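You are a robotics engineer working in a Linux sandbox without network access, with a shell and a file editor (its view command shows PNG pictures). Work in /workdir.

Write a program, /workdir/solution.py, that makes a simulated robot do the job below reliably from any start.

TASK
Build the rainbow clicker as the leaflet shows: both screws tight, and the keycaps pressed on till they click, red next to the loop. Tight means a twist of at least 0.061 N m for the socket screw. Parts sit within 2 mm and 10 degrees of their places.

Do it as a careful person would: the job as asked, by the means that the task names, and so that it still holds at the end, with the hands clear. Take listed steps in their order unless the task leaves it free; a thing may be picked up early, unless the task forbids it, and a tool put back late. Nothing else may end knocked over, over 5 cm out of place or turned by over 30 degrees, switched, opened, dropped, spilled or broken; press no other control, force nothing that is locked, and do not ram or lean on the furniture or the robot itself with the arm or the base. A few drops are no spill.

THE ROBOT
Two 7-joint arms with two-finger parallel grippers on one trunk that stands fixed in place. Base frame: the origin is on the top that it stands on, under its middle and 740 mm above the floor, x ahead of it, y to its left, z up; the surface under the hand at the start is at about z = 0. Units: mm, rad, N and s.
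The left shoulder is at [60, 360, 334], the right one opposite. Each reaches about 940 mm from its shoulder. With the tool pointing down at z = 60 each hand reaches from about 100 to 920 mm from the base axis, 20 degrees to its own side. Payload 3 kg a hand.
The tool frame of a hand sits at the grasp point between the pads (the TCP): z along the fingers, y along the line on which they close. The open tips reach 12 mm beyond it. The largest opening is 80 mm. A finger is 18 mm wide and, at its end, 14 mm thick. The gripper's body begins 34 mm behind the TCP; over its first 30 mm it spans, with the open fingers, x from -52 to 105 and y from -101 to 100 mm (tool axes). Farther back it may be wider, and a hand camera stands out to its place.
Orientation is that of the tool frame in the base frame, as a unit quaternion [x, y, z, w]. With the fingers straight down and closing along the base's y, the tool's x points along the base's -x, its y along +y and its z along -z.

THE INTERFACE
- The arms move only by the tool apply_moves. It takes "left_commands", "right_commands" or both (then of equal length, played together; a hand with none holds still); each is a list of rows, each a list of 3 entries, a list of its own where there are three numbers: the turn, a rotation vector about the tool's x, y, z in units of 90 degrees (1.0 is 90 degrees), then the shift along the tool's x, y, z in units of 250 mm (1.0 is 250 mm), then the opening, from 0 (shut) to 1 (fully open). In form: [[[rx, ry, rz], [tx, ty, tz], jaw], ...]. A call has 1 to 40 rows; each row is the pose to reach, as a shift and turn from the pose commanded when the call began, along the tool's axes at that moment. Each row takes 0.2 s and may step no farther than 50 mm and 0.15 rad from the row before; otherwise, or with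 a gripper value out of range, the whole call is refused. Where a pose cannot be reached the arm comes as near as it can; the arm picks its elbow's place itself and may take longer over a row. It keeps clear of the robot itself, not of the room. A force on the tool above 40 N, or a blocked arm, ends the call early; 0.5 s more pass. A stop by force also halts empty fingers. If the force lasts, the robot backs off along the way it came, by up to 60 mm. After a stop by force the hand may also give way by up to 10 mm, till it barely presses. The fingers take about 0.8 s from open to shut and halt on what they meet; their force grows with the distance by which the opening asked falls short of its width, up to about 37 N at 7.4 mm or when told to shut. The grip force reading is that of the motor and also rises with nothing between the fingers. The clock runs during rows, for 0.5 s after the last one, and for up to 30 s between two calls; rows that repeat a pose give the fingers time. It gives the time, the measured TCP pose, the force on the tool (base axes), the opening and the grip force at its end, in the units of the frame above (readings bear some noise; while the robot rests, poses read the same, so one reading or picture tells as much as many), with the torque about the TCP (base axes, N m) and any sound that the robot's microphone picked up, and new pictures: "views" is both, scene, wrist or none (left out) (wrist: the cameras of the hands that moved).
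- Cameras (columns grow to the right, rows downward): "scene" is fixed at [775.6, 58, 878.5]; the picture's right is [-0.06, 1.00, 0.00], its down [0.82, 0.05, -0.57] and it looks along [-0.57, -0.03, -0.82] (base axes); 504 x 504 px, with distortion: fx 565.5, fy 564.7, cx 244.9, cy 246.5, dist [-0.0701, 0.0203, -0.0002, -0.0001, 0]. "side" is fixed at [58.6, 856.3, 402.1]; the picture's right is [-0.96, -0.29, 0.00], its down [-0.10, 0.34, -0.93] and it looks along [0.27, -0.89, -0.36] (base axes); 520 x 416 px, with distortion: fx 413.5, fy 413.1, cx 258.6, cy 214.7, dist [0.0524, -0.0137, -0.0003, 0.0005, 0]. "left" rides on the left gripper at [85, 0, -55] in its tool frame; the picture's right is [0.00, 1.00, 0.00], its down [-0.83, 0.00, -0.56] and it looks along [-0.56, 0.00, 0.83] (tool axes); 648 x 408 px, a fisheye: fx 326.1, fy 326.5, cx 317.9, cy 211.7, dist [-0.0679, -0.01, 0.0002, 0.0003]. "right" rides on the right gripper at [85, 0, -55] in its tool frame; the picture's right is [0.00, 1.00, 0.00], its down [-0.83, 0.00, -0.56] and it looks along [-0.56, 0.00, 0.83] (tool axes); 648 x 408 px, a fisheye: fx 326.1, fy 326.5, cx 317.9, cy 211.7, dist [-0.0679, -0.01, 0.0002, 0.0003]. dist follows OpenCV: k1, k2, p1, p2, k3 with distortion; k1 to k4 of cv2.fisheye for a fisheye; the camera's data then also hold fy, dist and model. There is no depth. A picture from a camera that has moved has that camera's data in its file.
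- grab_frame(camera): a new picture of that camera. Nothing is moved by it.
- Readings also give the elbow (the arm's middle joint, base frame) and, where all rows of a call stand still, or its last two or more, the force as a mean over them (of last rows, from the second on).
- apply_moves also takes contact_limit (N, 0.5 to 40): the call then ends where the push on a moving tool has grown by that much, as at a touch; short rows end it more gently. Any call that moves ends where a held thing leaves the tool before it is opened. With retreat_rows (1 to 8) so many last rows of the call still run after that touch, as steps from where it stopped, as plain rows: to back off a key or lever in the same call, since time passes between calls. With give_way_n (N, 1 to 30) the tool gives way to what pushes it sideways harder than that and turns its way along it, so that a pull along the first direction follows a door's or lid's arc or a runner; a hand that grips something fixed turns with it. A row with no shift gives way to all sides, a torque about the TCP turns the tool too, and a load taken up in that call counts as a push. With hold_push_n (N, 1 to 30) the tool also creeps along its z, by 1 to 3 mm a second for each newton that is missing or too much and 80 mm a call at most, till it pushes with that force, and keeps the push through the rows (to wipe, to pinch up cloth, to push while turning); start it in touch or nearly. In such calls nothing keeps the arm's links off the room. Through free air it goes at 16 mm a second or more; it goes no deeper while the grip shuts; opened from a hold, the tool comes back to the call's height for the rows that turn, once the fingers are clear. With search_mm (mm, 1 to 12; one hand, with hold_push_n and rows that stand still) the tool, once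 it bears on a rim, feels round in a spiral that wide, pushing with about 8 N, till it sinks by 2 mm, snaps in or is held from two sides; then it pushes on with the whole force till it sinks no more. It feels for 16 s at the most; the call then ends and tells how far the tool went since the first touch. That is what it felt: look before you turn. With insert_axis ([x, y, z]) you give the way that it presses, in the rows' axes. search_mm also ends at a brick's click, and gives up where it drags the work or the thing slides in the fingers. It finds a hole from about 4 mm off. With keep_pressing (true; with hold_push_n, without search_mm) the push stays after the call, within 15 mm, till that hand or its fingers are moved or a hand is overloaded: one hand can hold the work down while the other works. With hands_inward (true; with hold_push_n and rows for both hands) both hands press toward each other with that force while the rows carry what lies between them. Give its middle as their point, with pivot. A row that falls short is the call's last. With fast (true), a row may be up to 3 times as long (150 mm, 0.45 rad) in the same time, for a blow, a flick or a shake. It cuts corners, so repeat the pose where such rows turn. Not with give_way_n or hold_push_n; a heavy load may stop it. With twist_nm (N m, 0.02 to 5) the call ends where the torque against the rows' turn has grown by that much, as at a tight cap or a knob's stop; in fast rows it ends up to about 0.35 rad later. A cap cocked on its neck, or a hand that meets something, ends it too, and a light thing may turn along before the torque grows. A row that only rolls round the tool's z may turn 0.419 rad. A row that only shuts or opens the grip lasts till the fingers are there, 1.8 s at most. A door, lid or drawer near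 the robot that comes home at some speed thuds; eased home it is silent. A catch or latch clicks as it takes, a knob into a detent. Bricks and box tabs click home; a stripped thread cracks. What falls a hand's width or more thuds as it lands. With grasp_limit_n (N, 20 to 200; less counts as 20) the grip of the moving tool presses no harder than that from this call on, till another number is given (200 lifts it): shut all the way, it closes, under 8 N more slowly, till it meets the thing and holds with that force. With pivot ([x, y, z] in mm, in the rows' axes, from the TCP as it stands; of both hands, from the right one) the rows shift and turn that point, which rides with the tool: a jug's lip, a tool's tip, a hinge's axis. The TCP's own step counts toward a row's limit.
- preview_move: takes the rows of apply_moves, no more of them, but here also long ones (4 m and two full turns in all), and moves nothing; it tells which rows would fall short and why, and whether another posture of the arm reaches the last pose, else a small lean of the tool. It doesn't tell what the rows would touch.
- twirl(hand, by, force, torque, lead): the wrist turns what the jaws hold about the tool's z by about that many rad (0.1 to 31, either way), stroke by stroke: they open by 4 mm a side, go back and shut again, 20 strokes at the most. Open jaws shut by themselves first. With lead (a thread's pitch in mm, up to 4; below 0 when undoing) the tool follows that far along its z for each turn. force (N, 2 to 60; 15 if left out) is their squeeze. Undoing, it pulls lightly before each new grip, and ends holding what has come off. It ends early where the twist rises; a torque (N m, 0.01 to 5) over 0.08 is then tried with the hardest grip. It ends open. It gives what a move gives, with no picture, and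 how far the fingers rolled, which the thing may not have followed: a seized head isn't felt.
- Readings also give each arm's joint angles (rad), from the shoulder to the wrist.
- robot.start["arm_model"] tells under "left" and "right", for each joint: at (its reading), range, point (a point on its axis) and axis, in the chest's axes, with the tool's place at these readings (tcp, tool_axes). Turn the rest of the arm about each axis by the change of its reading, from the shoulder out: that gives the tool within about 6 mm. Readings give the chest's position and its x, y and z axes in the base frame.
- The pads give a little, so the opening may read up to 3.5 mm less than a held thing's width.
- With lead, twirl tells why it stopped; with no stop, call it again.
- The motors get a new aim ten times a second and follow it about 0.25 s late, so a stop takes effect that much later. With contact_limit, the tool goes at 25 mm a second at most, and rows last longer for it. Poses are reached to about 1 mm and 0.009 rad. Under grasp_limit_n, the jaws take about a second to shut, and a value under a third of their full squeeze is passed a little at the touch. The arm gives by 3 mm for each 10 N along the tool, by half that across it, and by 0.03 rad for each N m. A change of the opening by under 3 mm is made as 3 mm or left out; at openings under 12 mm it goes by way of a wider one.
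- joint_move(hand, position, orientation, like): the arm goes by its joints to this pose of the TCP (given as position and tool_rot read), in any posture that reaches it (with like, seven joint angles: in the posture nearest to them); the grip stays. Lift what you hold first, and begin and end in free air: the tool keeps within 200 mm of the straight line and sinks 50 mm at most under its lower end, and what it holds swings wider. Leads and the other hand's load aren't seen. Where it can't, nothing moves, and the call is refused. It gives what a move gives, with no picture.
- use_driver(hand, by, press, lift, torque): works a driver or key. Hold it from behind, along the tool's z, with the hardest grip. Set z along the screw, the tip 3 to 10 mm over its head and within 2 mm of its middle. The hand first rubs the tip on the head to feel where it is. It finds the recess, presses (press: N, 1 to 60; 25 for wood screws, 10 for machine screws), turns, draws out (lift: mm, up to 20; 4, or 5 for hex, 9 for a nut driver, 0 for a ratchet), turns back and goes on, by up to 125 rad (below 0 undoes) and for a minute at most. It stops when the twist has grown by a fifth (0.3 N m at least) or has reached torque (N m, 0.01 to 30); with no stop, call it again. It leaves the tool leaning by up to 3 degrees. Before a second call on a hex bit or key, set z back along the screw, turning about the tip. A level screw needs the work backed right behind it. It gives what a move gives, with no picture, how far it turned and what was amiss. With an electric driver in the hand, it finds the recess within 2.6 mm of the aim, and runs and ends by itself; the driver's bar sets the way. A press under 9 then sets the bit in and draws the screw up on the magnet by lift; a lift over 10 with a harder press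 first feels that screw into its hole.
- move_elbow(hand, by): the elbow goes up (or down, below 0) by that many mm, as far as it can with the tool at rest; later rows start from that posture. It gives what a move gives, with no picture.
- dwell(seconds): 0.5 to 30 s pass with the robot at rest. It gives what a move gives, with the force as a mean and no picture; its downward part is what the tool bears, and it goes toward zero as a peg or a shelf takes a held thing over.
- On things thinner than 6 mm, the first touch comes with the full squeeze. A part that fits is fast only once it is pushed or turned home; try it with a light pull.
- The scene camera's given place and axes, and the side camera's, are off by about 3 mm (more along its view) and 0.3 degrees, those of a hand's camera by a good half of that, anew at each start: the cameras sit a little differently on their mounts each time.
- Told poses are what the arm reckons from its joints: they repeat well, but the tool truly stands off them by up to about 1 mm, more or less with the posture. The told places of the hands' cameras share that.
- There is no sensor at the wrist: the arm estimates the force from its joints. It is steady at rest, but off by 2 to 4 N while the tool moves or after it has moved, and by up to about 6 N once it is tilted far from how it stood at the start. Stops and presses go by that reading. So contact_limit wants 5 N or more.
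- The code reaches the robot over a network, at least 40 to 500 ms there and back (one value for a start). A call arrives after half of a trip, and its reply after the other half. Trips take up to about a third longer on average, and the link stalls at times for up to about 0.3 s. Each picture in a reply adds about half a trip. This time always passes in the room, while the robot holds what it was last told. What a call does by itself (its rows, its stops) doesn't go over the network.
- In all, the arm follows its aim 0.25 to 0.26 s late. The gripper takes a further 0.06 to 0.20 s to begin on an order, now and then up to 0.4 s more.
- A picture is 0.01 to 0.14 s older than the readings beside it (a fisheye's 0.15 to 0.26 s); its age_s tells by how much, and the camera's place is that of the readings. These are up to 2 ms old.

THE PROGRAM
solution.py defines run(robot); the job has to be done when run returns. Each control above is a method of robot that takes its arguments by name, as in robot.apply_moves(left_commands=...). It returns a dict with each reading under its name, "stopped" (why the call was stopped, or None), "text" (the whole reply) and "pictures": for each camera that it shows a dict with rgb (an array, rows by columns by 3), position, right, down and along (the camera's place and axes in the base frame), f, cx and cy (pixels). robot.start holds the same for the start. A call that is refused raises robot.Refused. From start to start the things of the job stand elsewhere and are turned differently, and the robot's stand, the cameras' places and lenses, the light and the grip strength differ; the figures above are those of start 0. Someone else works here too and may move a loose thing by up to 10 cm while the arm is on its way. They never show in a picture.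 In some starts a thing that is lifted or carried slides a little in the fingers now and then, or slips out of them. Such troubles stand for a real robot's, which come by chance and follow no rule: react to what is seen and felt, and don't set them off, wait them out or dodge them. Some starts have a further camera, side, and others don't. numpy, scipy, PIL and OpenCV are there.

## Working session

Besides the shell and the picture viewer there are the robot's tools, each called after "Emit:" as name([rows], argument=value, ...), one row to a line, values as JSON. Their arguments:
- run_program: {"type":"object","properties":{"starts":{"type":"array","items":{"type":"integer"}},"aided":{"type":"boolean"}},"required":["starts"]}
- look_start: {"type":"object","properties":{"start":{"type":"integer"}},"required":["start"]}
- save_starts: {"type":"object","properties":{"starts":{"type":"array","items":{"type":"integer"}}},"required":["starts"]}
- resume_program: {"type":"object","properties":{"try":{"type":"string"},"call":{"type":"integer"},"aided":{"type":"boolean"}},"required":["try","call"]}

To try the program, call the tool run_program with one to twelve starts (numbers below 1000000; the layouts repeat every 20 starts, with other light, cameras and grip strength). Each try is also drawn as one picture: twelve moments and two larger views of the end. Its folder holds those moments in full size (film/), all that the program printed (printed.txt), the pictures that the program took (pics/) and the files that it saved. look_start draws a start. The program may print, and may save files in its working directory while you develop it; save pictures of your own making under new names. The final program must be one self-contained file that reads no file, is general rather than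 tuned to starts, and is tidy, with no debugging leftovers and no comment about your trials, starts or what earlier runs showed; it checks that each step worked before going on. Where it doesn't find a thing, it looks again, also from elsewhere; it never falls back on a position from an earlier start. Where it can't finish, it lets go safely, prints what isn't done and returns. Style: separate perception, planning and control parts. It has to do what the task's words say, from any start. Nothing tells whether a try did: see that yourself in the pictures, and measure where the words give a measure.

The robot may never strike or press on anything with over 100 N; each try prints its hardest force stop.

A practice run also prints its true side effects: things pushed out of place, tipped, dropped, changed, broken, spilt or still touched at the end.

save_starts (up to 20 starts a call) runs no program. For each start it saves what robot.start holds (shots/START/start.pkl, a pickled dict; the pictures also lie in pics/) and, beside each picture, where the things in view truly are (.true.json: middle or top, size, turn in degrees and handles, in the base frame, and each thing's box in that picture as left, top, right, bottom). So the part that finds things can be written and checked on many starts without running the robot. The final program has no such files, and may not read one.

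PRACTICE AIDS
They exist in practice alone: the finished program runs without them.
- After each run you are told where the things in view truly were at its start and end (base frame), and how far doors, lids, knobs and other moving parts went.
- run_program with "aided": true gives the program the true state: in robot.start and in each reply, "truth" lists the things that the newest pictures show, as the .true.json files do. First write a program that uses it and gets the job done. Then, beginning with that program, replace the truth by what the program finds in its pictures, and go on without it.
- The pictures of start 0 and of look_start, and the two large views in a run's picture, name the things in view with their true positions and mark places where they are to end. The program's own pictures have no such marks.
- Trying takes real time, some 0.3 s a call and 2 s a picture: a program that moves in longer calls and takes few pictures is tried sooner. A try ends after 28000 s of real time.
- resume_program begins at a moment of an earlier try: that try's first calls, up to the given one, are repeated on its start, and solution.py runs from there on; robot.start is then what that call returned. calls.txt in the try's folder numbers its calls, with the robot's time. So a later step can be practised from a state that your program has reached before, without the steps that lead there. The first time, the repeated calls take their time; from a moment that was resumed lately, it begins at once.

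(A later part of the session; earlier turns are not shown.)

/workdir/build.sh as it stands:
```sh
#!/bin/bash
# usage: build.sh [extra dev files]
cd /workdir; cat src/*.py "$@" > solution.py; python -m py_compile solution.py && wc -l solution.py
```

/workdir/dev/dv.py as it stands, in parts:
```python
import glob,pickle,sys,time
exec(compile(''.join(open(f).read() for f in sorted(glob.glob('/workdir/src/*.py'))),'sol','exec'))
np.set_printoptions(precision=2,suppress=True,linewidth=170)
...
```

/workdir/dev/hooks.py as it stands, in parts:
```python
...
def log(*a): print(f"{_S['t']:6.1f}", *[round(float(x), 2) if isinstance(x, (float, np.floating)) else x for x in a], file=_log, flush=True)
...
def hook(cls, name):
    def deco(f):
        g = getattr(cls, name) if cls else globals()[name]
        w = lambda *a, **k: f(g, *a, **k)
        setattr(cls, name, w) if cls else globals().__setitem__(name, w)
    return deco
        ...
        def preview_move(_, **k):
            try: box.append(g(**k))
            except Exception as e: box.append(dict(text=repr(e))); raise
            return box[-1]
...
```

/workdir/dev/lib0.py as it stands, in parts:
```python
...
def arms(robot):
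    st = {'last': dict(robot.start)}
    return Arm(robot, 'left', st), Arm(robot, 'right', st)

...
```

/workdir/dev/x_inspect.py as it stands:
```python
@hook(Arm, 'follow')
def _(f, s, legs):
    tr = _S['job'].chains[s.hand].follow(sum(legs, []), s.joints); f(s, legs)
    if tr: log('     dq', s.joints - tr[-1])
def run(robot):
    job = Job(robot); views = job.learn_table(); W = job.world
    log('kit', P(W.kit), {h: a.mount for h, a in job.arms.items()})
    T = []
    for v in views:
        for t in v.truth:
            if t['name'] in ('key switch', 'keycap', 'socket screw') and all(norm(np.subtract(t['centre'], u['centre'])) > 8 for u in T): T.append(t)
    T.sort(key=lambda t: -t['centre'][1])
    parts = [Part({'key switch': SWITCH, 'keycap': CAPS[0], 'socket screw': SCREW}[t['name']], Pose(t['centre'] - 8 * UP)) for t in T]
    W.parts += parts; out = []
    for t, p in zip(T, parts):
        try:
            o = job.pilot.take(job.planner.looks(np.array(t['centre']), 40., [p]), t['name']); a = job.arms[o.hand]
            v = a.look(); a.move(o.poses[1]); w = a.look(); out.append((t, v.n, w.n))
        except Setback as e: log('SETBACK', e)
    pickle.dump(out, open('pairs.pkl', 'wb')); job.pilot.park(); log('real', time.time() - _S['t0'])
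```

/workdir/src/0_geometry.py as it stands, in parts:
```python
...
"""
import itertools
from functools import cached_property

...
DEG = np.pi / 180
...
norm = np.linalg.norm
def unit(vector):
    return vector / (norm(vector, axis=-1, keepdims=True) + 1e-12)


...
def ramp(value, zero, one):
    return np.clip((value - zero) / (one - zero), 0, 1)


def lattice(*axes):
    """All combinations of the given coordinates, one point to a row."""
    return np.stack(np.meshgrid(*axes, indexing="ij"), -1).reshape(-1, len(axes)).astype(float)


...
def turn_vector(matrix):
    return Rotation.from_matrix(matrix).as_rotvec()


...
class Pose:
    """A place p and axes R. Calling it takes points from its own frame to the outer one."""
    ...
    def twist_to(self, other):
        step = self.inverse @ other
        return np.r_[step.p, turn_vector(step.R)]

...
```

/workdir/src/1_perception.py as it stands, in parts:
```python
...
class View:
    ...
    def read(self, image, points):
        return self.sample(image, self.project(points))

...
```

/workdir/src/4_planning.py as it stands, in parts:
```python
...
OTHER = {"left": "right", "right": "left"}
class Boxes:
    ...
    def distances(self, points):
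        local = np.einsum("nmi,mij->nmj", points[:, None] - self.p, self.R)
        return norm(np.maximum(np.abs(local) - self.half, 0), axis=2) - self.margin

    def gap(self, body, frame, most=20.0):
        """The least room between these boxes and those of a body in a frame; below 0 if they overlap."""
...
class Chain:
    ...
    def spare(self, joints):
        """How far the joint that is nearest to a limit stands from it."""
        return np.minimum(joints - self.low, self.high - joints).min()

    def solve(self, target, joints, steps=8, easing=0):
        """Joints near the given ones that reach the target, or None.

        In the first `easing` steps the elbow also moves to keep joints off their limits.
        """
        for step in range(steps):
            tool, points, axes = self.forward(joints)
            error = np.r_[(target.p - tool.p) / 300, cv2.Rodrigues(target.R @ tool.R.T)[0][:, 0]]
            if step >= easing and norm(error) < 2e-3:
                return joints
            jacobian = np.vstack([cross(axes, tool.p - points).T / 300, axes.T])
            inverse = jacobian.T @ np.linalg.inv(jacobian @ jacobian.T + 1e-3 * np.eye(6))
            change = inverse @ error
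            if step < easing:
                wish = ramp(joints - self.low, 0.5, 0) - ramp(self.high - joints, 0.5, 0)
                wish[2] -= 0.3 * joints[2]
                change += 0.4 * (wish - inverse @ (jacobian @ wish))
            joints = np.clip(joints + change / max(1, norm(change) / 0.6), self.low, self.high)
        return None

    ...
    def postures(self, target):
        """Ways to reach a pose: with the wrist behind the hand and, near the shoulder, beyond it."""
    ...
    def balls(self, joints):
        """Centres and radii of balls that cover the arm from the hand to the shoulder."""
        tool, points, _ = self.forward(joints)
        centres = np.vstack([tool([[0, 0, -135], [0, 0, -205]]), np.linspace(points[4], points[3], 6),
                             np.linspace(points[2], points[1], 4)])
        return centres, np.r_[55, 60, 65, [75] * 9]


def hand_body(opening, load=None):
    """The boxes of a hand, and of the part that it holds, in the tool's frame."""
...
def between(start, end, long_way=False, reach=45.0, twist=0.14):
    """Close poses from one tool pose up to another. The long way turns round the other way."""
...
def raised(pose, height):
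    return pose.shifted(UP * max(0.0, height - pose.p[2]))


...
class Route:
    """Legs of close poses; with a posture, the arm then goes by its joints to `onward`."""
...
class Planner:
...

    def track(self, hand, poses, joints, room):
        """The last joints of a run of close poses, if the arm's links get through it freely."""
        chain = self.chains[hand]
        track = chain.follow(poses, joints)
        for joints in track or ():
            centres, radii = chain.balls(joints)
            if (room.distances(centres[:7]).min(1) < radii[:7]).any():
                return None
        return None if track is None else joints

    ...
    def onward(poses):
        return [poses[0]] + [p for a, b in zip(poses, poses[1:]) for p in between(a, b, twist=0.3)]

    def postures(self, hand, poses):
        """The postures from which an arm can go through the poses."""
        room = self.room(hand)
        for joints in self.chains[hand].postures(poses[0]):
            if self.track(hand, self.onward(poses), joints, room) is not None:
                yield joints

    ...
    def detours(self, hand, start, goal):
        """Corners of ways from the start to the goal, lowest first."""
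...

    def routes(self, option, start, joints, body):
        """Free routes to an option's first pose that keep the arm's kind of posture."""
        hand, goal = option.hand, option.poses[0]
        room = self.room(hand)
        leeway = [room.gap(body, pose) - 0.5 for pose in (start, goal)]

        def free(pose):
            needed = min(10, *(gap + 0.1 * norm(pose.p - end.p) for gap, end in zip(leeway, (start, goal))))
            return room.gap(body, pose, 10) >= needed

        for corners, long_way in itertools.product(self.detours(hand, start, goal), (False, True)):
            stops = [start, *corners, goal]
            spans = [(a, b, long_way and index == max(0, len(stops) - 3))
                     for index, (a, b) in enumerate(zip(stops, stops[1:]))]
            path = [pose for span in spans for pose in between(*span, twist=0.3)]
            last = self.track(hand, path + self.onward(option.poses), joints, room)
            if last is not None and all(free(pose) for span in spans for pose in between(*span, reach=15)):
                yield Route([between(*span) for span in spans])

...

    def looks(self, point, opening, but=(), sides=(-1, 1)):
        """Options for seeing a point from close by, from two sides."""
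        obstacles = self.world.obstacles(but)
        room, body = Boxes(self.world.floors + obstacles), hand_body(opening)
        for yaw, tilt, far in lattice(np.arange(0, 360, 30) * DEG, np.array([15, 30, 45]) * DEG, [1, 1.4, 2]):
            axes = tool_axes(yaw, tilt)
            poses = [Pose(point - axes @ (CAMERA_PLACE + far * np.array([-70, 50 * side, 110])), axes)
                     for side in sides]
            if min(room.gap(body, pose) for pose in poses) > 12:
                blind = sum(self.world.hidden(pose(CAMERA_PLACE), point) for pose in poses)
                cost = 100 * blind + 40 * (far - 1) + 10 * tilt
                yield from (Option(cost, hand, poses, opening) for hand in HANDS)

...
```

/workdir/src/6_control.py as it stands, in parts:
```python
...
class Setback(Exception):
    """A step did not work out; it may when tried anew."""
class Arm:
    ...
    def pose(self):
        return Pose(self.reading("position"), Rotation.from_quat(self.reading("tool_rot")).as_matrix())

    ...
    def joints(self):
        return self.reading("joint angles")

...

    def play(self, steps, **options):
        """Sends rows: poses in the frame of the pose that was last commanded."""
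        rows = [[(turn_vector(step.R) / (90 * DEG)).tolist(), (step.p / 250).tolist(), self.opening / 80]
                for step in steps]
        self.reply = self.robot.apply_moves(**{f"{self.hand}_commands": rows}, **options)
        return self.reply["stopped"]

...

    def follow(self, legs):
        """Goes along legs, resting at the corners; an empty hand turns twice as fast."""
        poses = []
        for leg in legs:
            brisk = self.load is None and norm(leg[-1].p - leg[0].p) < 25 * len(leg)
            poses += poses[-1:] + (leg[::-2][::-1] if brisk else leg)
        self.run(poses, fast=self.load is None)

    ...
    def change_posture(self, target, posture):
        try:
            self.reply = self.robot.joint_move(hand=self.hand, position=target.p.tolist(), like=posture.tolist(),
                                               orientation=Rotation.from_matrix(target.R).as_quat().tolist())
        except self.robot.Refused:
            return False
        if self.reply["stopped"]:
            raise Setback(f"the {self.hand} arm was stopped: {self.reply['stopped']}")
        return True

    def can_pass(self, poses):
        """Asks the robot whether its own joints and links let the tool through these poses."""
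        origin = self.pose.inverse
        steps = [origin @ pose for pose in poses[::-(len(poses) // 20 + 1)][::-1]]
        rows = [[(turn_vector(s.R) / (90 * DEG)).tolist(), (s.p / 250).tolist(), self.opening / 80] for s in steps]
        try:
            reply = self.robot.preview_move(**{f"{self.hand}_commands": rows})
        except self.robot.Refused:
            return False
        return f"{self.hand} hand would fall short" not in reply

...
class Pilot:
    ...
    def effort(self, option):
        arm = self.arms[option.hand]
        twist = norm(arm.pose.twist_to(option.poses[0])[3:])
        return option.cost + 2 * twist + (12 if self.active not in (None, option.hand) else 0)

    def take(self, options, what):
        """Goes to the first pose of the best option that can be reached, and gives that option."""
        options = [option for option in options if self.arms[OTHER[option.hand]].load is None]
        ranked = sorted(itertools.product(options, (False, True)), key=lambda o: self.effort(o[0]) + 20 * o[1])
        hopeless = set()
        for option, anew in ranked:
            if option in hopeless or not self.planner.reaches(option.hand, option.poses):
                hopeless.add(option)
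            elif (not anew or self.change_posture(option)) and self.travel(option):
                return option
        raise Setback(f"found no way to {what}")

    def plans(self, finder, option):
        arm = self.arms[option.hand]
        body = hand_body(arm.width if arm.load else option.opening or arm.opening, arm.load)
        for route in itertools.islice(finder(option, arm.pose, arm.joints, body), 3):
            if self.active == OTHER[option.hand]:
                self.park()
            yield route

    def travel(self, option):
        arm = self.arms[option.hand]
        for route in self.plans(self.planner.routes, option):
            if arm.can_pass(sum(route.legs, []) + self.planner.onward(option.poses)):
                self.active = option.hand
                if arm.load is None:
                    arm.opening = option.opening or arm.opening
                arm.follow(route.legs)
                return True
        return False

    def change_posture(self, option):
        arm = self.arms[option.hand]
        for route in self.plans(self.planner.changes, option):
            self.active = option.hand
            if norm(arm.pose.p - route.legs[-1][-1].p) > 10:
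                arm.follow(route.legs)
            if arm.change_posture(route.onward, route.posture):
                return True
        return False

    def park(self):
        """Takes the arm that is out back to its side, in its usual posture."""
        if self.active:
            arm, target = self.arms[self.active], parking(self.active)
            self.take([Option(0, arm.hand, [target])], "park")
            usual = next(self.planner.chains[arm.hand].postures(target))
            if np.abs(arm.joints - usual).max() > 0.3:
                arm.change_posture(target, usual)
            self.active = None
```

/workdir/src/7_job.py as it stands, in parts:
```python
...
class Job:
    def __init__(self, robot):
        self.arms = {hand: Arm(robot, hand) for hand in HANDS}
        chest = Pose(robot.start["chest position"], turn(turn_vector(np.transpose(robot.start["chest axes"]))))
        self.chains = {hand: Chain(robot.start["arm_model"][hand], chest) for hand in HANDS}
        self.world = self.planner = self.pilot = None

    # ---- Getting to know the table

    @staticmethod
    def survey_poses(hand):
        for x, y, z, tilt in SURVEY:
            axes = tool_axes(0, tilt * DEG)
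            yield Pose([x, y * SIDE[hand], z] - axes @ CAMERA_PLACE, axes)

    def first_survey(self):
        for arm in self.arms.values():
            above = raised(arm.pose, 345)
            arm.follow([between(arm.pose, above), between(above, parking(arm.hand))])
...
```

```bash
cd /workdir; cut -c1-330 runs/014_start16/log.txt
```

```text
   2.7      dq [-0.  0.  0. -0.  0. -0. -0.]
   6.6      dq [-0.01  0.    0.01 -0.    0.   -0.   -0.01]
  33.8      dq [-0.01 -0.    0.01  0.    0.    0.   -0.  ]
  33.8   take see the kit right c36 [303.37  45.8  123.22] y180.0 t180.0 [ 0.77  0.17  0.25  2.49 -0.09  0.49  1.09] cpu0.0
  34.5    preview no right [302.16  83.3  120.83] y100.0 t170.0 right hand would fall short: row 12, 13, 14, 15, 16, 17 (row 12: the arm would meet the robot's body; short by 0.0 mm and 1.257 rad; another posture of the arm reaches the last pose)
  34.5    preview no right [302.16  83.3  120.83] y100.0 t170.0 right hand would fall short: row 9, 10, 11, 12 (row 9: the arm would meet the robot's body; short by 1.0 mm and 1.257 rad; another posture of the arm reaches the last pose)
  37.1      dq [-0.01 -0.    0.01 -0.   -0.   -0.    0.01]
  37.1   take see the kit right c42 [303.5  -36.69 120.83] y100.0 t170.0 [0.74 0.01 0.21 2.77 0.47 0.27 1.91] cpu0.6
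  40.1      dq [ 0.03  0.   -0.03 -0.01  0.02  0.02 -0.02]
  40.1   take see the kit right c36 [370.45  45.8   95.53] y180.0 t140.0 [0.53 0.56 0.24 1.96 0.37 1.2  0.53] cpu0.0
  43.4      dq [-0.    0.    0.   -0.   -0.01  0.    0.01]
  43.4   take see the kit right c36 [298.87  50.3  123.22] y-90.0 t180.0 [ 0.62  0.19  0.41  2.48 -0.16  0.49 -0.41] cpu0.0
  46.0      dq [-0.01  0.    0.01  0.   -0.01 -0.    0.  ]
  46.0   take see the kit right c36 [276.37  49.76 120.83] y-10.0 t170.0 [ 0.57  0.17  0.5   2.53 -0.58  0.47 -1.39] cpu0.0
  52.1      dq [ 0.07 -0.   -0.05 -0.   -0.03  0.    0.03]
  52.1   take park right c0 [ 380. -540.  430.] y180.0 t180.0 [-0.41 -0.61 -0.08  2.4  -0.05  1.35 -0.46] cpu0.0
  55.5      dq [ 0.01  0.   -0.01 -0.   -0.01  0.    0.01]
  55.5   take see the kit left c36 [303.37  45.8  123.22] y180.0 t180.0 [ 0.31 -0.    0.6   2.74 -0.01  0.41  0.92] cpu0.1
  58.3      dq [ 0.01  0.   -0.01  0.   -0.   -0.01  0.01]
  58.3   take see the kit left c36 [302.83  68.29 120.83] y-100.0 t170.0 [ 0.33 -0.05  0.6   2.83  0.59  0.27  1.77] cpu0.0
  61.5      dq [ 0.01 -0.   -0.01 -0.    0.01  0.   -0.  ]
  61.5   take see the kit left c36 [370.45  45.8   95.53] y180.0 t140.0 [0.13 0.47 0.51 2.19 0.21 1.12 0.52] cpu0.0
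  64.7      dq [ 0.02 -0.   -0.02  0.    0.01 -0.01 -0.01]
  64.7   take see the kit left c36 [298.87  41.29 123.22] y90.0 t180.0 [ 0.12 -0.01  0.81  2.74  0.01  0.4  -0.66] cpu0.0
  67.3      dq [ 0.02  0.01 -0.02 -0.   -0.02  0.01  0.01]
  67.3   take see the kit left c36 [276.37  41.83 120.83] y10.0 t170.0 [ 0.17 -0.04  0.8   2.8  -0.43  0.33 -1.6 ] cpu0.0
  68.1 kit [255.72  46.44   2.72] y-89.4 t0.0 {'left': array([ 1.08,  1.93, -1.12, -0.  ,  0.  ,  0.  ]), 'right': array([-1.72, -1.19,  0.52,  0.  ,  0.  ,  0.  ])}
  74.0      dq [ 0.09  0.   -0.07  0.   -0.05 -0.    0.04]
  74.0   take park left c0 [380. 540. 430.] y180.0 t180.0 [-0.64 -0.62  0.1   2.4   0.05  1.35 -0.57] cpu0.0
  74.0    preview no right [258.12 393.94  54.24] y30.0 t165.0 right hand would fall short: row 13, 14, 15, 16, 17 (row 13: the arm would meet the robot's body; short by 15.0 mm and 1.414 rad; another posture of the arm reaches the last pose)
  74.0    preview no right [258.12 393.94  54.24] y30.0 t165.0 right hand would fall short: row 10, 11, 12, 13, 14, 15 (row 10: the arm would meet the robot's body; short by 21.0 mm and 1.396 rad; another posture of the arm reaches the last pose)
  74.0    preview no right [258.12 393.94  54.24] y30.0 t165.0 right hand would fall short: row 13, 14, 15, 16, 17, 18 (row 13: the arm would meet the robot's body; short by 11.0 mm and 1.449 rad; another posture of the arm reaches the last pose)
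  74.0    preview no right [279.28 415.    54.24] y-0.0 t165.0 right hand would fall short: row 15 (row 15: the arm would meet the other arm; short by 33.0 mm and 0.0 rad; no clear posture reaches the last pose from here; it does with the tool turned by [0.506, 0.0, 0.14] rad about the base axes)
  74.0    preview no right [261.68 419.09 103.99] y30.0 t165.0 right hand would fall short: row 13, 14, 15, 16, 17 (row 13: the arm would meet the robot's body; short by 14.0 mm and 1.309 rad; no clear posture reaches the last pose from here; it does with the tool turned by [0.227, 0.122, 0.07] rad about the base axes)
  74.0    preview no right [261.68 419.09 103.99] y30.0 t165.0 right hand would fall short: row 10, 11, 12, 13, 14, 15 (row 10: the arm would meet the robot's body; short by 20.0 mm and 1.344 rad; no clear posture reaches the last pose from here; it does with the tool turned by [0.227, 0.122, 0.07] rad about the base axes)
  74.0    preview no right [261.68 419.09 103.99] y30.0 t165.0 right hand would fall short: row 13, 14, 15, 16, 17, 18 (row 13: the arm would meet the robot's body; short by 10.0 mm and 1.396 rad; no clear posture reaches the last pose from here; it does with the tool turned by [0.227, 0.122, 0.07] rad about the base axes)
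  74.0    preview no right [238.   326.76  97.24] y90.0 t150.0 right hand would fall short: row 10, 11, 12, 13, 14, 15, 16 (row 10: joint 7 at its end (1 is at the shoulder); short by 9.0 mm and 1.222 rad; no clear posture reaches the last pose from here; it does with the tool turned by [0.0, 0.454, 0.262] rad about the base axe
  74.0    preview no right [238.   326.76  97.24] y90.0 t150.0 right hand would fall short: row 10, 11, 12, 13, 14, 15, 16 (row 10: joint 7 at its end (1 is at the shoulder); short by 10.0 mm and 1.222 rad; no clear posture reaches the last pose from here; it does with the tool turned by [0.0, 0.454, 0.262] rad about the base ax
  80.0      dq [ 0.02 -0.01 -0.01 -0.01  0.06  0.01 -0.04]
  80.0   take key switch right c24 [238.   304.19  84.2 ] y90.0 t135.0 [ 0.58  0.95  0.72  1.73  0.99 -0.1   1.42] cpu0.9
  84.1    preview no right [167.12 240.26  94.24] y150.0 t150.0 right hand would fall short: row 6, 7, 8, 9, 10, 11, 12, 13, 14, 15, 16, 17, 18 (row 6: joint 6 at its end (1 is at the shoulder); short by 5.0 mm and 0.105 rad; another posture of the arm reaches the last pose)
  84.1    preview no right [167.12 240.26  94.24] y150.0 t150.0 right hand would fall short: row 2, 3, 4, 5, 6, 7, 8, 9, 10, 11, 12, 13 (row 2: the arm would meet the other arm; short by 19.0 mm and 0.0 rad; another posture of the arm reaches the last pose)
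  92.0      dq [-0.22  0.04  0.29  0.02 -0.3  -0.07  0.15]
  92.0   take key switch right c21 [167.12 240.26  94.24] y150.0 t150.0 [0.92 0.93 0.43 1.44 0.26 0.77 1.52] cpu0.1
 102.5      dq [-0.03  0.02  0.05  0.   -0.06  0.    0.02]
 102.5   take key switch right c3 [252.72 265.    62.24] y180.0 t165.0 [ 0.87  1.16  0.63  1.12 -0.37  1.08  1.38] cpu0.1
 105.2    preview no right [331.   242.28  56.24] y90.0 t165.0 right hand would fall short: row 9, 10, 11, 12 (row 9: joint 7 at its end (1 is at the shoulder); short by 3.0 mm and 1.222 rad; another posture of the arm reaches the last pose)
 105.2    preview no right [331.   242.28  56.24] y90.0 t165.0 right hand would fall short: row 10, 11, 12, 13, 15 (row 10: the arm would meet the robot's body; short by 3.0 mm and 1.1 rad; another posture of the arm reaches the last pose)
 105.2    preview no right [331.   242.28  56.24] y90.0 t165.0 right hand would fall short: row 10, 11, 12, 13, 15 (row 10: joint 7 at its end (1 is at the shoulder); short by 3.0 mm and 1.117 rad; another posture of the arm reaches the last pose)
 105.2    preview no right [323.34 271.12  56.24] y60.0 t165.0 right hand would fall short: row 13, 14, 15, 16, 17, 18, 19 (row 13: joint 7 at its end (1 is at the shoulder); short by 2.0 mm and 1.274 rad; another posture of the arm reaches the last pose)
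 105.2    preview no right [323.34 271.12  56.24] y60.0 t165.0 right hand would fall short: row 10, 11, 12, 13, 14 (row 10: the arm would meet the robot's body; short by 3.0 mm and 1.134 rad; another posture of the arm reaches the last pose)
 105.2    preview no right [323.34 271.12  56.24] y60.0 t165.0 right hand would fall short: row 10, 11, 12, 13, 14 (row 10: joint 7 at its end (1 is at the shoulder); short by 3.0 mm and 1.152 rad; another posture of the arm reaches the last pose)
 105.2    preview no right [331.12 299.94  56.24] y30.0 t165.0 right hand would fall short: row 13, 14, 15, 16, 17 (row 13: joint 7 at its end (1 is at the shoulder); short by 2.0 mm and 1.274 rad; another posture of the arm reaches the last pose)
 105.2    preview no right [331.12 299.94  56.24] y30.0 t165.0 right hand would fall short: row 14, 15, 16, 17, 18 (row 14: the arm would meet the robot's body; short by 2.0 mm and 1.152 rad; another posture of the arm reaches the last pose)
 105.2    preview no right [331.12 299.94  56.24] y30.0 t165.0 right hand would fall short: row 14, 15, 16, 17, 18 (row 14: joint 7 at its end (1 is at the shoulder); short by 2.0 mm and 1.169 rad; another posture of the arm reaches the last pose)
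 105.2    preview no right [331.   230.51  47.13] y90.0 t150.0 right hand would fall short: row 9, 10, 11 (row 9: joint 7 at its end (1 is at the shoulder); short by 2.0 mm and 1.012 rad; another posture of the arm reaches the last pose)
 105.2    preview no right [331.   230.51  47.13] y90.0 t150.0 right hand would fall short: row 9, 10, 11, 12 (row 9: joint 7 at its end (1 is at the shoulder); short by 3.0 mm and 1.309 rad; another posture of the arm reaches the last pose)
 105.2    preview no right [331.   230.51  47.13] y90.0 t150.0 right hand would fall short: row 9, 10, 11, 12 (row 9: joint 7 at its end (1 is at the shoulder); short by 3.0 mm and 1.204 rad; another posture of the arm reaches the last pose)
 105.2    preview no right [317.45 260.93  47.13] y60.0 t150.0 right hand would fall short: row 14, 15, 16, 17, 20 (row 14: joint 7 at its end (1 is at the shoulder); short by 3.0 mm and 0.995 rad; another posture of the arm reaches the last pose)
 105.2    preview no right [317.45 260.93  47.13] y60.0 t150.0 right hand would fall short: row 10, 11, 12, 14 (row 10: joint 7 at its end (1 is at the shoulder); short by 2.0 mm and 0.838 rad; another posture of the arm reaches the last pose)
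 105.2    preview no right [317.45 260.93  47.13] y60.0 t150.0 right hand would fall short: row 9, 10, 11, 12, 14 (row 9: joint 7 at its end (1 is at the shoulder); short by 3.0 mm and 1.187 rad; another posture of the arm reaches the last pose)
 105.2    preview no right [320.93 294.06  47.13] y30.0 t150.0 right hand would fall short: row 14, 15, 16, 17, 18 (row 14: joint 7 at its end (1 is at the shoulder); short by 3.0 mm and 0.89 rad; another posture of the arm reaches the last pose)
 105.2    preview no right [320.93 294.06  47.13] y30.0 t150.0 right hand would fall short: row 15, 16, 17, 18, 19 (row 15: joint 7 at its end (1 is at the shoulder); short by 1.0 mm and 0.838 rad; another posture of the arm reaches the last pose)
 105.2    preview no right [320.93 294.06  47.13] y30.0 t150.0 right hand would fall short: row 15, 16, 17, 18, 19, 20 (row 15: joint 7 at its end (1 is at the shoulder); short by 1.0 mm and 1.03 rad; another posture of the arm reaches the last pose)
 111.9      dq [ 0.08 -0.01 -0.07  0.01 -0.04  0.01  0.03]
 111.9   take park right c0 [ 380. -540.  430.] y180.0 t180.0 [-0.44 -0.62 -0.06  2.41 -0.04  1.36 -0.48] cpu0.0
 114.7      dq [ 0.07 -0.01 -0.06 -0.    0.04 -0.01 -0.02]
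 114.7   take socket screw left c3 [352.06 221.12  56.24] y120.0 t165.0 [-0.29  0.29  0.5   2.58 -0.63  0.59 -0.26] cpu0.8
 118.5      dq [-0.04  0.01  0.03  0.   -0.02  0.    0.01]
 118.5   take socket screw left c3 [328.06 176.12  56.24] y120.0 t165.0 [-0.25  0.29  0.58  2.61 -0.62  0.59 -0.16] cpu0.1
 122.1      dq [ 0.   -0.   -0.   -0.    0.    0.01  0.  ]
 122.1   take key switch left c3 [267.06 144.12  62.24] y120.0 t165.0 [-0.2   0.19  0.67  2.73 -0.51  0.55 -0.09] cpu0.1
 126.9      dq [-0.01  0.    0.01 -0.   -0.    0.01 -0.  ]
 126.9   take key switch left c3 [435.12 173.94  54.24] y30.0 t165.0 [-0.09  0.52  0.62  2.32 -1.19  0.55 -1.09] cpu0.1
 132.1      dq [-0.01  0.    0.    0.   -0.01  0.    0.01]
 132.1   take key switch left c3 [374.12  55.94  62.24] y30.0 t165.0 [ 0.12  0.59  0.71  2.2  -1.11  0.71 -0.93] cpu0.1
 138.4      dq [-0.01  0.    0.01  0.   -0.01  0.    0.01]
 138.4   take keycap left c3 [272.12 -79.06  59.24] y30.0 t165.0 [ 0.45  0.76  0.75  1.97 -1.05  0.9  -0.75] cpu0.1
 141.3    preview no left [ 145.34 -137.88   59.24] y60.0 t165.0 left hand would fall short: row 7, 8, 9 (row 7: the arm would meet the other arm; short by 7.0 mm and 0.0 rad; no clear posture reaches the last pose from here; it does with the tool turned by [0.122, 0.227, 0.07] rad about the base axes)
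 141.3    preview no left [ 145.34 -137.88   59.24] y60.0 t165.0 left hand would fall short: row 9, 10, 11 (row 9: the arm would meet the other arm; short by 7.0 mm and 0.0 rad; no clear posture reaches the last pose from here; it does with the tool turned by [0.122, 0.227, 0.07] rad about the base axes)
 141.3    preview no left [ 145.34 -137.88   59.24] y60.0 t165.0 left hand would fall short: row 9, 10, 11 (row 9: the arm would meet the other arm; short by 7.0 mm and 0.0 rad; no clear posture reaches the last pose from here; it does with the tool turned by [0.122, 0.227, 0.07] rad about the base axes)
 141.3    preview no left [174.28 -88.    59.24] y-0.0 t165.0 left hand would fall short: row 5, 6 (row 5: the arm would meet the other arm; short by 6.0 mm and 0.017 rad; another posture of the arm reaches the last pose)
 141.3    preview no left [174.28 -88.    59.24] y-0.0 t165.0 left hand would fall short: row 6, 7, 8 (row 6: the arm would meet the other arm; short by 7.0 mm and 0.035 rad; another posture of the arm reaches the last pose)
 141.3    preview no left [174.28 -88.    59.24] y-0.0 t165.0 left hand would fall short: row 6, 7, 8 (row 6: the arm would meet the other arm; short by 20.0 mm and 0.07 rad; another posture of the arm reaches the last pose)
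 141.3    preview no left [ 153.   -166.72   59.24] y90.0 t165.0 left hand would fall short: row 14 (row 14: the arm would meet the other arm; short by 25.0 mm and 0.0 rad; no clear posture reaches the last pose from here; it does with the tool turned by [0.0, 0.244, 0.07] rad about the base axes)
 141.3    preview no left [ 153.   -166.72   59.24] y90.0 t165.0 left hand would fall short: row 16 (row 16: the arm would meet the other arm; short by 25.0 mm and 0.0 rad; no clear posture reaches the last pose from here; it does with the tool turned by [0.0, 0.244, 0.07] rad about the base axes)
 141.3    preview no left [ 153.   -166.72   59.24] y90.0 t165.0 left hand would fall short: row 16 (row 16: the arm would meet the other arm; short by 25.0 mm and 0.0 rad; no clear posture reaches the last pose from here; it does with the tool turned by [0.0, 0.244, 0.07] rad about the base axes)
 143.7      dq [-0.    0.    0.    0.   -0.01 -0.   -0.  ]
 143.7   take keycap left c3 [203.12 -80.34  59.24] y-30.0 t165.0 [ 0.49  0.7   0.88  2.24 -1.38  0.69 -1.26] cpu0.2
 147.7      dq [-0.01  0.01  0.02 -0.    0.    0.01 -0.  ]
 147.7   take keycap left c3 [323.12 -95.34  59.24] y-30.0 t165.0 [ 0.37  0.76  0.83  2.1  -1.32  0.67 -1.53] cpu0.1
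 151.9      dq [-0.    0.    0.01  0.   -0.01  0.    0.  ]
 151.9   take keycap left c3 [268.12 -95.34  59.24] y-30.0 t165.0 [ 0.43  0.74  0.84  2.15 -1.35  0.68 -1.41] cpu0.1
 156.0      dq [-0.    0.01  0.01 -0.   -0.    0.02 -0.  ]
 156.0   take keycap left c3 [ 334.12 -135.34   59.24] y-30.0 t165.0 [ 0.43  0.85  0.81  1.95 -1.29  0.73 -1.59] cpu0.1
 158.7    preview no left [ 201.28 -159.     59.24] y-0.0 t165.0 left hand would fall short: row 4, 5, 6, 7 (row 4: the arm would meet the other arm; short by 5.0 mm and 0.017 rad; another posture of the arm reaches the last pose)
 158.7    preview no left [ 201.28 -159.     59.24] y-0.0 t165.0 left hand would fall short: row 5, 6, 7, 8, 9 (row 5: the arm would meet the other arm; short by 5.0 mm and 0.017 rad; another posture of the arm reaches the last pose)
 158.7    preview no left [ 201.28 -159.     59.24] y-0.0 t165.0 left hand would fall short: row 5, 6, 7, 8, 9, 10 (row 5: the arm would meet the other arm; short by 14.0 mm and 0.035 rad; another posture of the arm reaches the last pose)
 158.7    preview no left [ 258.94 -159.12   59.24] y-60.0 t165.0 left hand would fall short: row 5, 6 (row 5: the arm would meet the robot's body; short by 4.0 mm and 0.017 rad; another posture of the arm reaches the last pose)
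 158.7    preview no left [ 258.94 -159.12   59.24] y-60.0 t165.0 left hand would fall short: row 6, 7, 8 (row 6: the arm would meet the robot's body; short by 4.0 mm and 0.017 rad; another posture of the arm reaches the last pose)
 158.7    preview no left [ 258.94 -159.12   59.24] y-60.0 t165.0 left hand would fall short: row 7, 8 (row 7: the arm would meet the robot's body; short by 41.0 mm and 0.017 rad; another posture of the arm reaches the last pose)
 158.7    preview no left [ 180.12 -180.06   59.24] y30.0 t165.0 left hand would fall short: row 9, 10, 11, 12, 13, 14 (row 9: the arm would meet the other arm; short by 8.0 mm and 0.052 rad; no clear posture reaches the last pose from here; it does with the tool turned by [-0.227, -0.122, -0.07] rad about the base axes)
 158.7    preview no left [ 180.12 -180.06   59.24] y30.0 t165.0 left hand would fall short: row 10, 11, 12, 13, 14, 15, 16 (row 10: the arm would meet the other arm; short by 9.0 mm and 0.052 rad; no clear posture reaches the last pose from here; it does with the tool turned by [-0.227, -0.122, -0.07] rad about the base axes)
 158.7    preview no left [ 180.12 -180.06   59.24] y30.0 t165.0 left hand would fall short: row 10, 11, 12, 13, 14, 15, 16 (row 10: the arm would meet the other arm; short by 18.0 mm and 0.105 rad; no clear posture reaches the last pose from here; it does with the tool turned by [-0.227, -0.122, -0.07] rad about the base axes)
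 160.8      dq [-0.01  0.    0.01  0.   -0.02  0.    0.01]
 160.8   take keycap left c5 [ 253.06 -148.93   50.13] y-60.0 t150.0 [ 0.52  0.75  0.8   2.18 -1.97  0.53 -1.31] cpu0.2
```

```bash
cd /workdir; cat > dev/ed.py <<'E'
import glob
def rep(old,new,count=1):
    hits=[f for f in glob.glob('/workdir/src/*.py') if old in open(f).read()]
    assert len(hits)==1,(len(hits),old[:80])
    s=open(hits[0]).read();assert count==0 or s.count(old)==count,(s.count(old),old[:80]);open(hits[0],'w').write(s.replace(old,new))
def span(start,end,new):
    """replace from start up to (not including) end"""
    hits=[f for f in glob.glob('/workdir/src/*.py') if start in open(f).read()]
    assert len(hits)==1,(len(hits),start)
    s=open(hits[0]).read();assert s.count(start)==1,start;a=s.index(start);b=s.index(end,a+len(start)) if end else len(s);open(hits[0],'w').write(s[:a]+new+s[b:])
E
python - <<'E'
exec(open('dev/ed.py').read())
rep('import itertools\n','import heapq\nimport itertools\n')
span('    def track(self, hand','    @staticmethod\n    def onward','''    def track(self, hand, poses, joints, room, leeway=0.0):
        """The joints along a run of close poses, if the arm's links get through it freely."""
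        track = self.chains[hand].follow(poses, joints)
        if track and all(self.link_gap(hand, step, room) >= leeway for step in track):
            return track
        return None

    def link_gap(self, hand, joints, room):
        centres, radii = self.chains[hand].balls(joints)
        return (room.distances(centres[:7]).min(1) - radii[:7]).min()

''')
span('    def routes(self, option','    def looks(self','''    def routes(self, option, posture, start, joints, body):
        """Free routes to an option's first pose that leave the arm near the wanted posture."""
        hand, goal = option.hand, option.poses[0]
        room = self.room(hand)
        gaps = [room.gap(body, pose) - 0.5 for pose in (start, goal)]
        leeway = min(0, self.link_gap(hand, joints, room)) - 3

        def free(pose):
            needed = min(10, *(gap + 0.1 * norm(pose.p - end.p) for gap, end in zip(gaps, (start, goal))))
            return room.gap(body, pose, 10) >= needed

        for corners, long_way in itertools.product(self.detours(hand, start, goal), (False, True)):
            stops = [start, *corners, goal]
            spans = [(a, b, long_way and index == max(0, len(stops) - 3))
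                     for index, (a, b) in enumerate(zip(stops, stops[1:]))]
            path = [pose for span in spans for pose in between(*span, twist=0.3)]
            track = self.track(hand, path + self.onward(option.poses), joints, room, leeway)
            if track and np.abs(track[len(path)] - posture).max() < 1.0:
                if all(free(pose) for span in spans for pose in between(*span, reach=15)):
                    yield Route([between(*span) for span in spans])

    def changes(self, option, posture, start, joints, body):
        """A route that rises into free air and takes up the posture above the option's first pose."""
        hand = option.hand
        room = self.room(hand)

        def ascent(pose, joints):
            leeway, needed = min(0, self.link_gap(hand, joints, room)) - 3, min(2, room.gap(body, pose) - 0.5)
            for height, back in lattice([300, 220], [0, 80, 160]):
                corner = pose @ Pose([0, 0, -back])
                path = between(pose, corner) + between(corner, raised(corner, height))
                track = self.track(hand, path, joints, room, leeway)
                if track and all(room.gap(body, step) > needed for step in path):
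                    return path, track[-1]
            return None, None

        (rise, _), (fall, above) = ascent(start, joints), ascent(option.poses[0], posture)
        if rise and fall:
            yield Route([rise], fall[-1], above)

''')
rep('''    def solve(self, target''','''    def strain(self, joints):
        """How awkward a posture is: a twisted wrist, a stretched arm or a joint near its limit."""
        return (8 * ramp(abs(joints[4]), 0.6, 1.6) + 4 * abs(joints[2]) + 30 * ramp(joints[3], 2.1, 0.8)
                + 8 * ramp(self.spare(joints), 0.3, 0))

    def solve(self, target''')
span('    def play(self, steps','    def follow(self, legs','''    def rows(self, steps):
        """Poses in the frame of the pose last commanded, as rows whose turns run on without a jump."""
        rows, last = [], np.zeros(3)
        for step in steps:
            vector = turn_vector(step.R)
            last = min((vector + k * 2 * np.pi * unit(vector) for k in (0, -1, 1)), key=lambda v: norm(v - last))
            rows.append([(last / (90 * DEG)).tolist(), (step.p / 250).tolist(), self.opening / 80])
        return {f"{self.hand}_commands": rows}

    def play(self, steps, **options):
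        self.reply = self.robot.apply_moves(**self.rows(steps), **options)
        return self.reply["stopped"]

    def run(self, poses, **options):
        """Goes through close poses in free air."""
        origin = self.pose
        while poses:
            steps = [origin.inverse @ pose for pose in poses[:40]]
            steps = list(itertools.takewhile(lambda step: norm(turn_vector(step.R)) < 3, steps))
            stopped = self.play(steps, **options)
            if stopped:
                raise Setback(f"the {self.hand} arm was stopped: {stopped}")
            origin, poses = poses[len(steps) - 1], poses[len(steps):]
        miss = self.pose.twist_to(origin)
        if norm(miss[:3]) > 8 or norm(miss[3:]) > 0.08:
            raise Setback(f"the {self.hand} arm fell short")

''')
span('        rows = [[(turn_vector(s.R)','        except self.robot.Refused:\n            return False\n        return f"','''        try:
            reply = self.robot.preview_move(**self.rows(steps))
''')
rep('''    def can_pass(self''','''    def raise_elbow(self):
        self.reply = self.robot.move_elbow(hand=self.hand, by=60)

    def can_pass(self''')
span('    def take(self, options','    def park(self','''    def take(self, options, what):
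        """Goes to the first pose of the best option that can be reached, and gives that option."""
        order = itertools.count()
        queue = sorted((self.effort(option), next(order), option, None, False)
                       for option in options if self.arms[OTHER[option.hand]].load is None)
        while queue:
            cost, _, option, posture, anew = heapq.heappop(queue)
            if posture is None:
                for posture, anew in itertools.product(self.planner.postures(option.hand, option.poses), (0, 1)):
                    extra = self.planner.chains[option.hand].strain(posture) + 12 * anew
                    heapq.heappush(queue, (cost + extra, next(order), option, posture, anew))
            elif (not anew or self.change_posture(option, posture)) and self.travel(option, posture):
                return option
        raise Setback(f"found no way to {what}")

    def plans(self, finder, option, posture):
        arm = self.arms[option.hand]
        body = hand_body(arm.width if arm.load else option.opening or arm.opening, arm.load)
        for route in itertools.islice(finder(option, posture, arm.pose, arm.joints, body), 3):
            if self.active == OTHER[option.hand]:
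                self.park()
            yield route

    def travel(self, option, posture):
        arm = self.arms[option.hand]
        for route in self.plans(self.planner.routes, option, posture):
            if arm.can_pass(sum(route.legs, []) + self.planner.onward(option.poses)):
                self.active = option.hand
                if arm.load is None:
                    arm.opening = option.opening or arm.opening
                arm.follow(route.legs)
                if abs(arm.joints[2]) > abs(posture[2]) + 0.55:
                    arm.raise_elbow()
                return True
        return False

    def change_posture(self, option, posture):
        arm = self.arms[option.hand]
        for route in self.plans(self.planner.changes, option, posture):
            self.active = option.hand
            if norm(arm.pose.p - route.legs[-1][-1].p) > 10:
                arm.follow(route.legs)
            if arm.change_posture(route.onward, route.posture):
                return True
        return False

''')
E
cat >> dev/hooks.py <<'E'
@hook(Arm, 'raise_elbow')
def _(f, s):
    q0 = s.joints; p0 = s.pose; f(s); _S['t'] = s.reply['time_s']; log('   elbow', q0[2], s.joints[2], p0.twist_to(s.pose)[:3])
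E
sed -i '1,4d' dev/x_inspect.py; sed -i 's/\[:330\]/[27:130]/' dev/hooks.py; ./build.sh dev/hooks.py dev/x_inspect.py
```

```text
1293 solution.py
```

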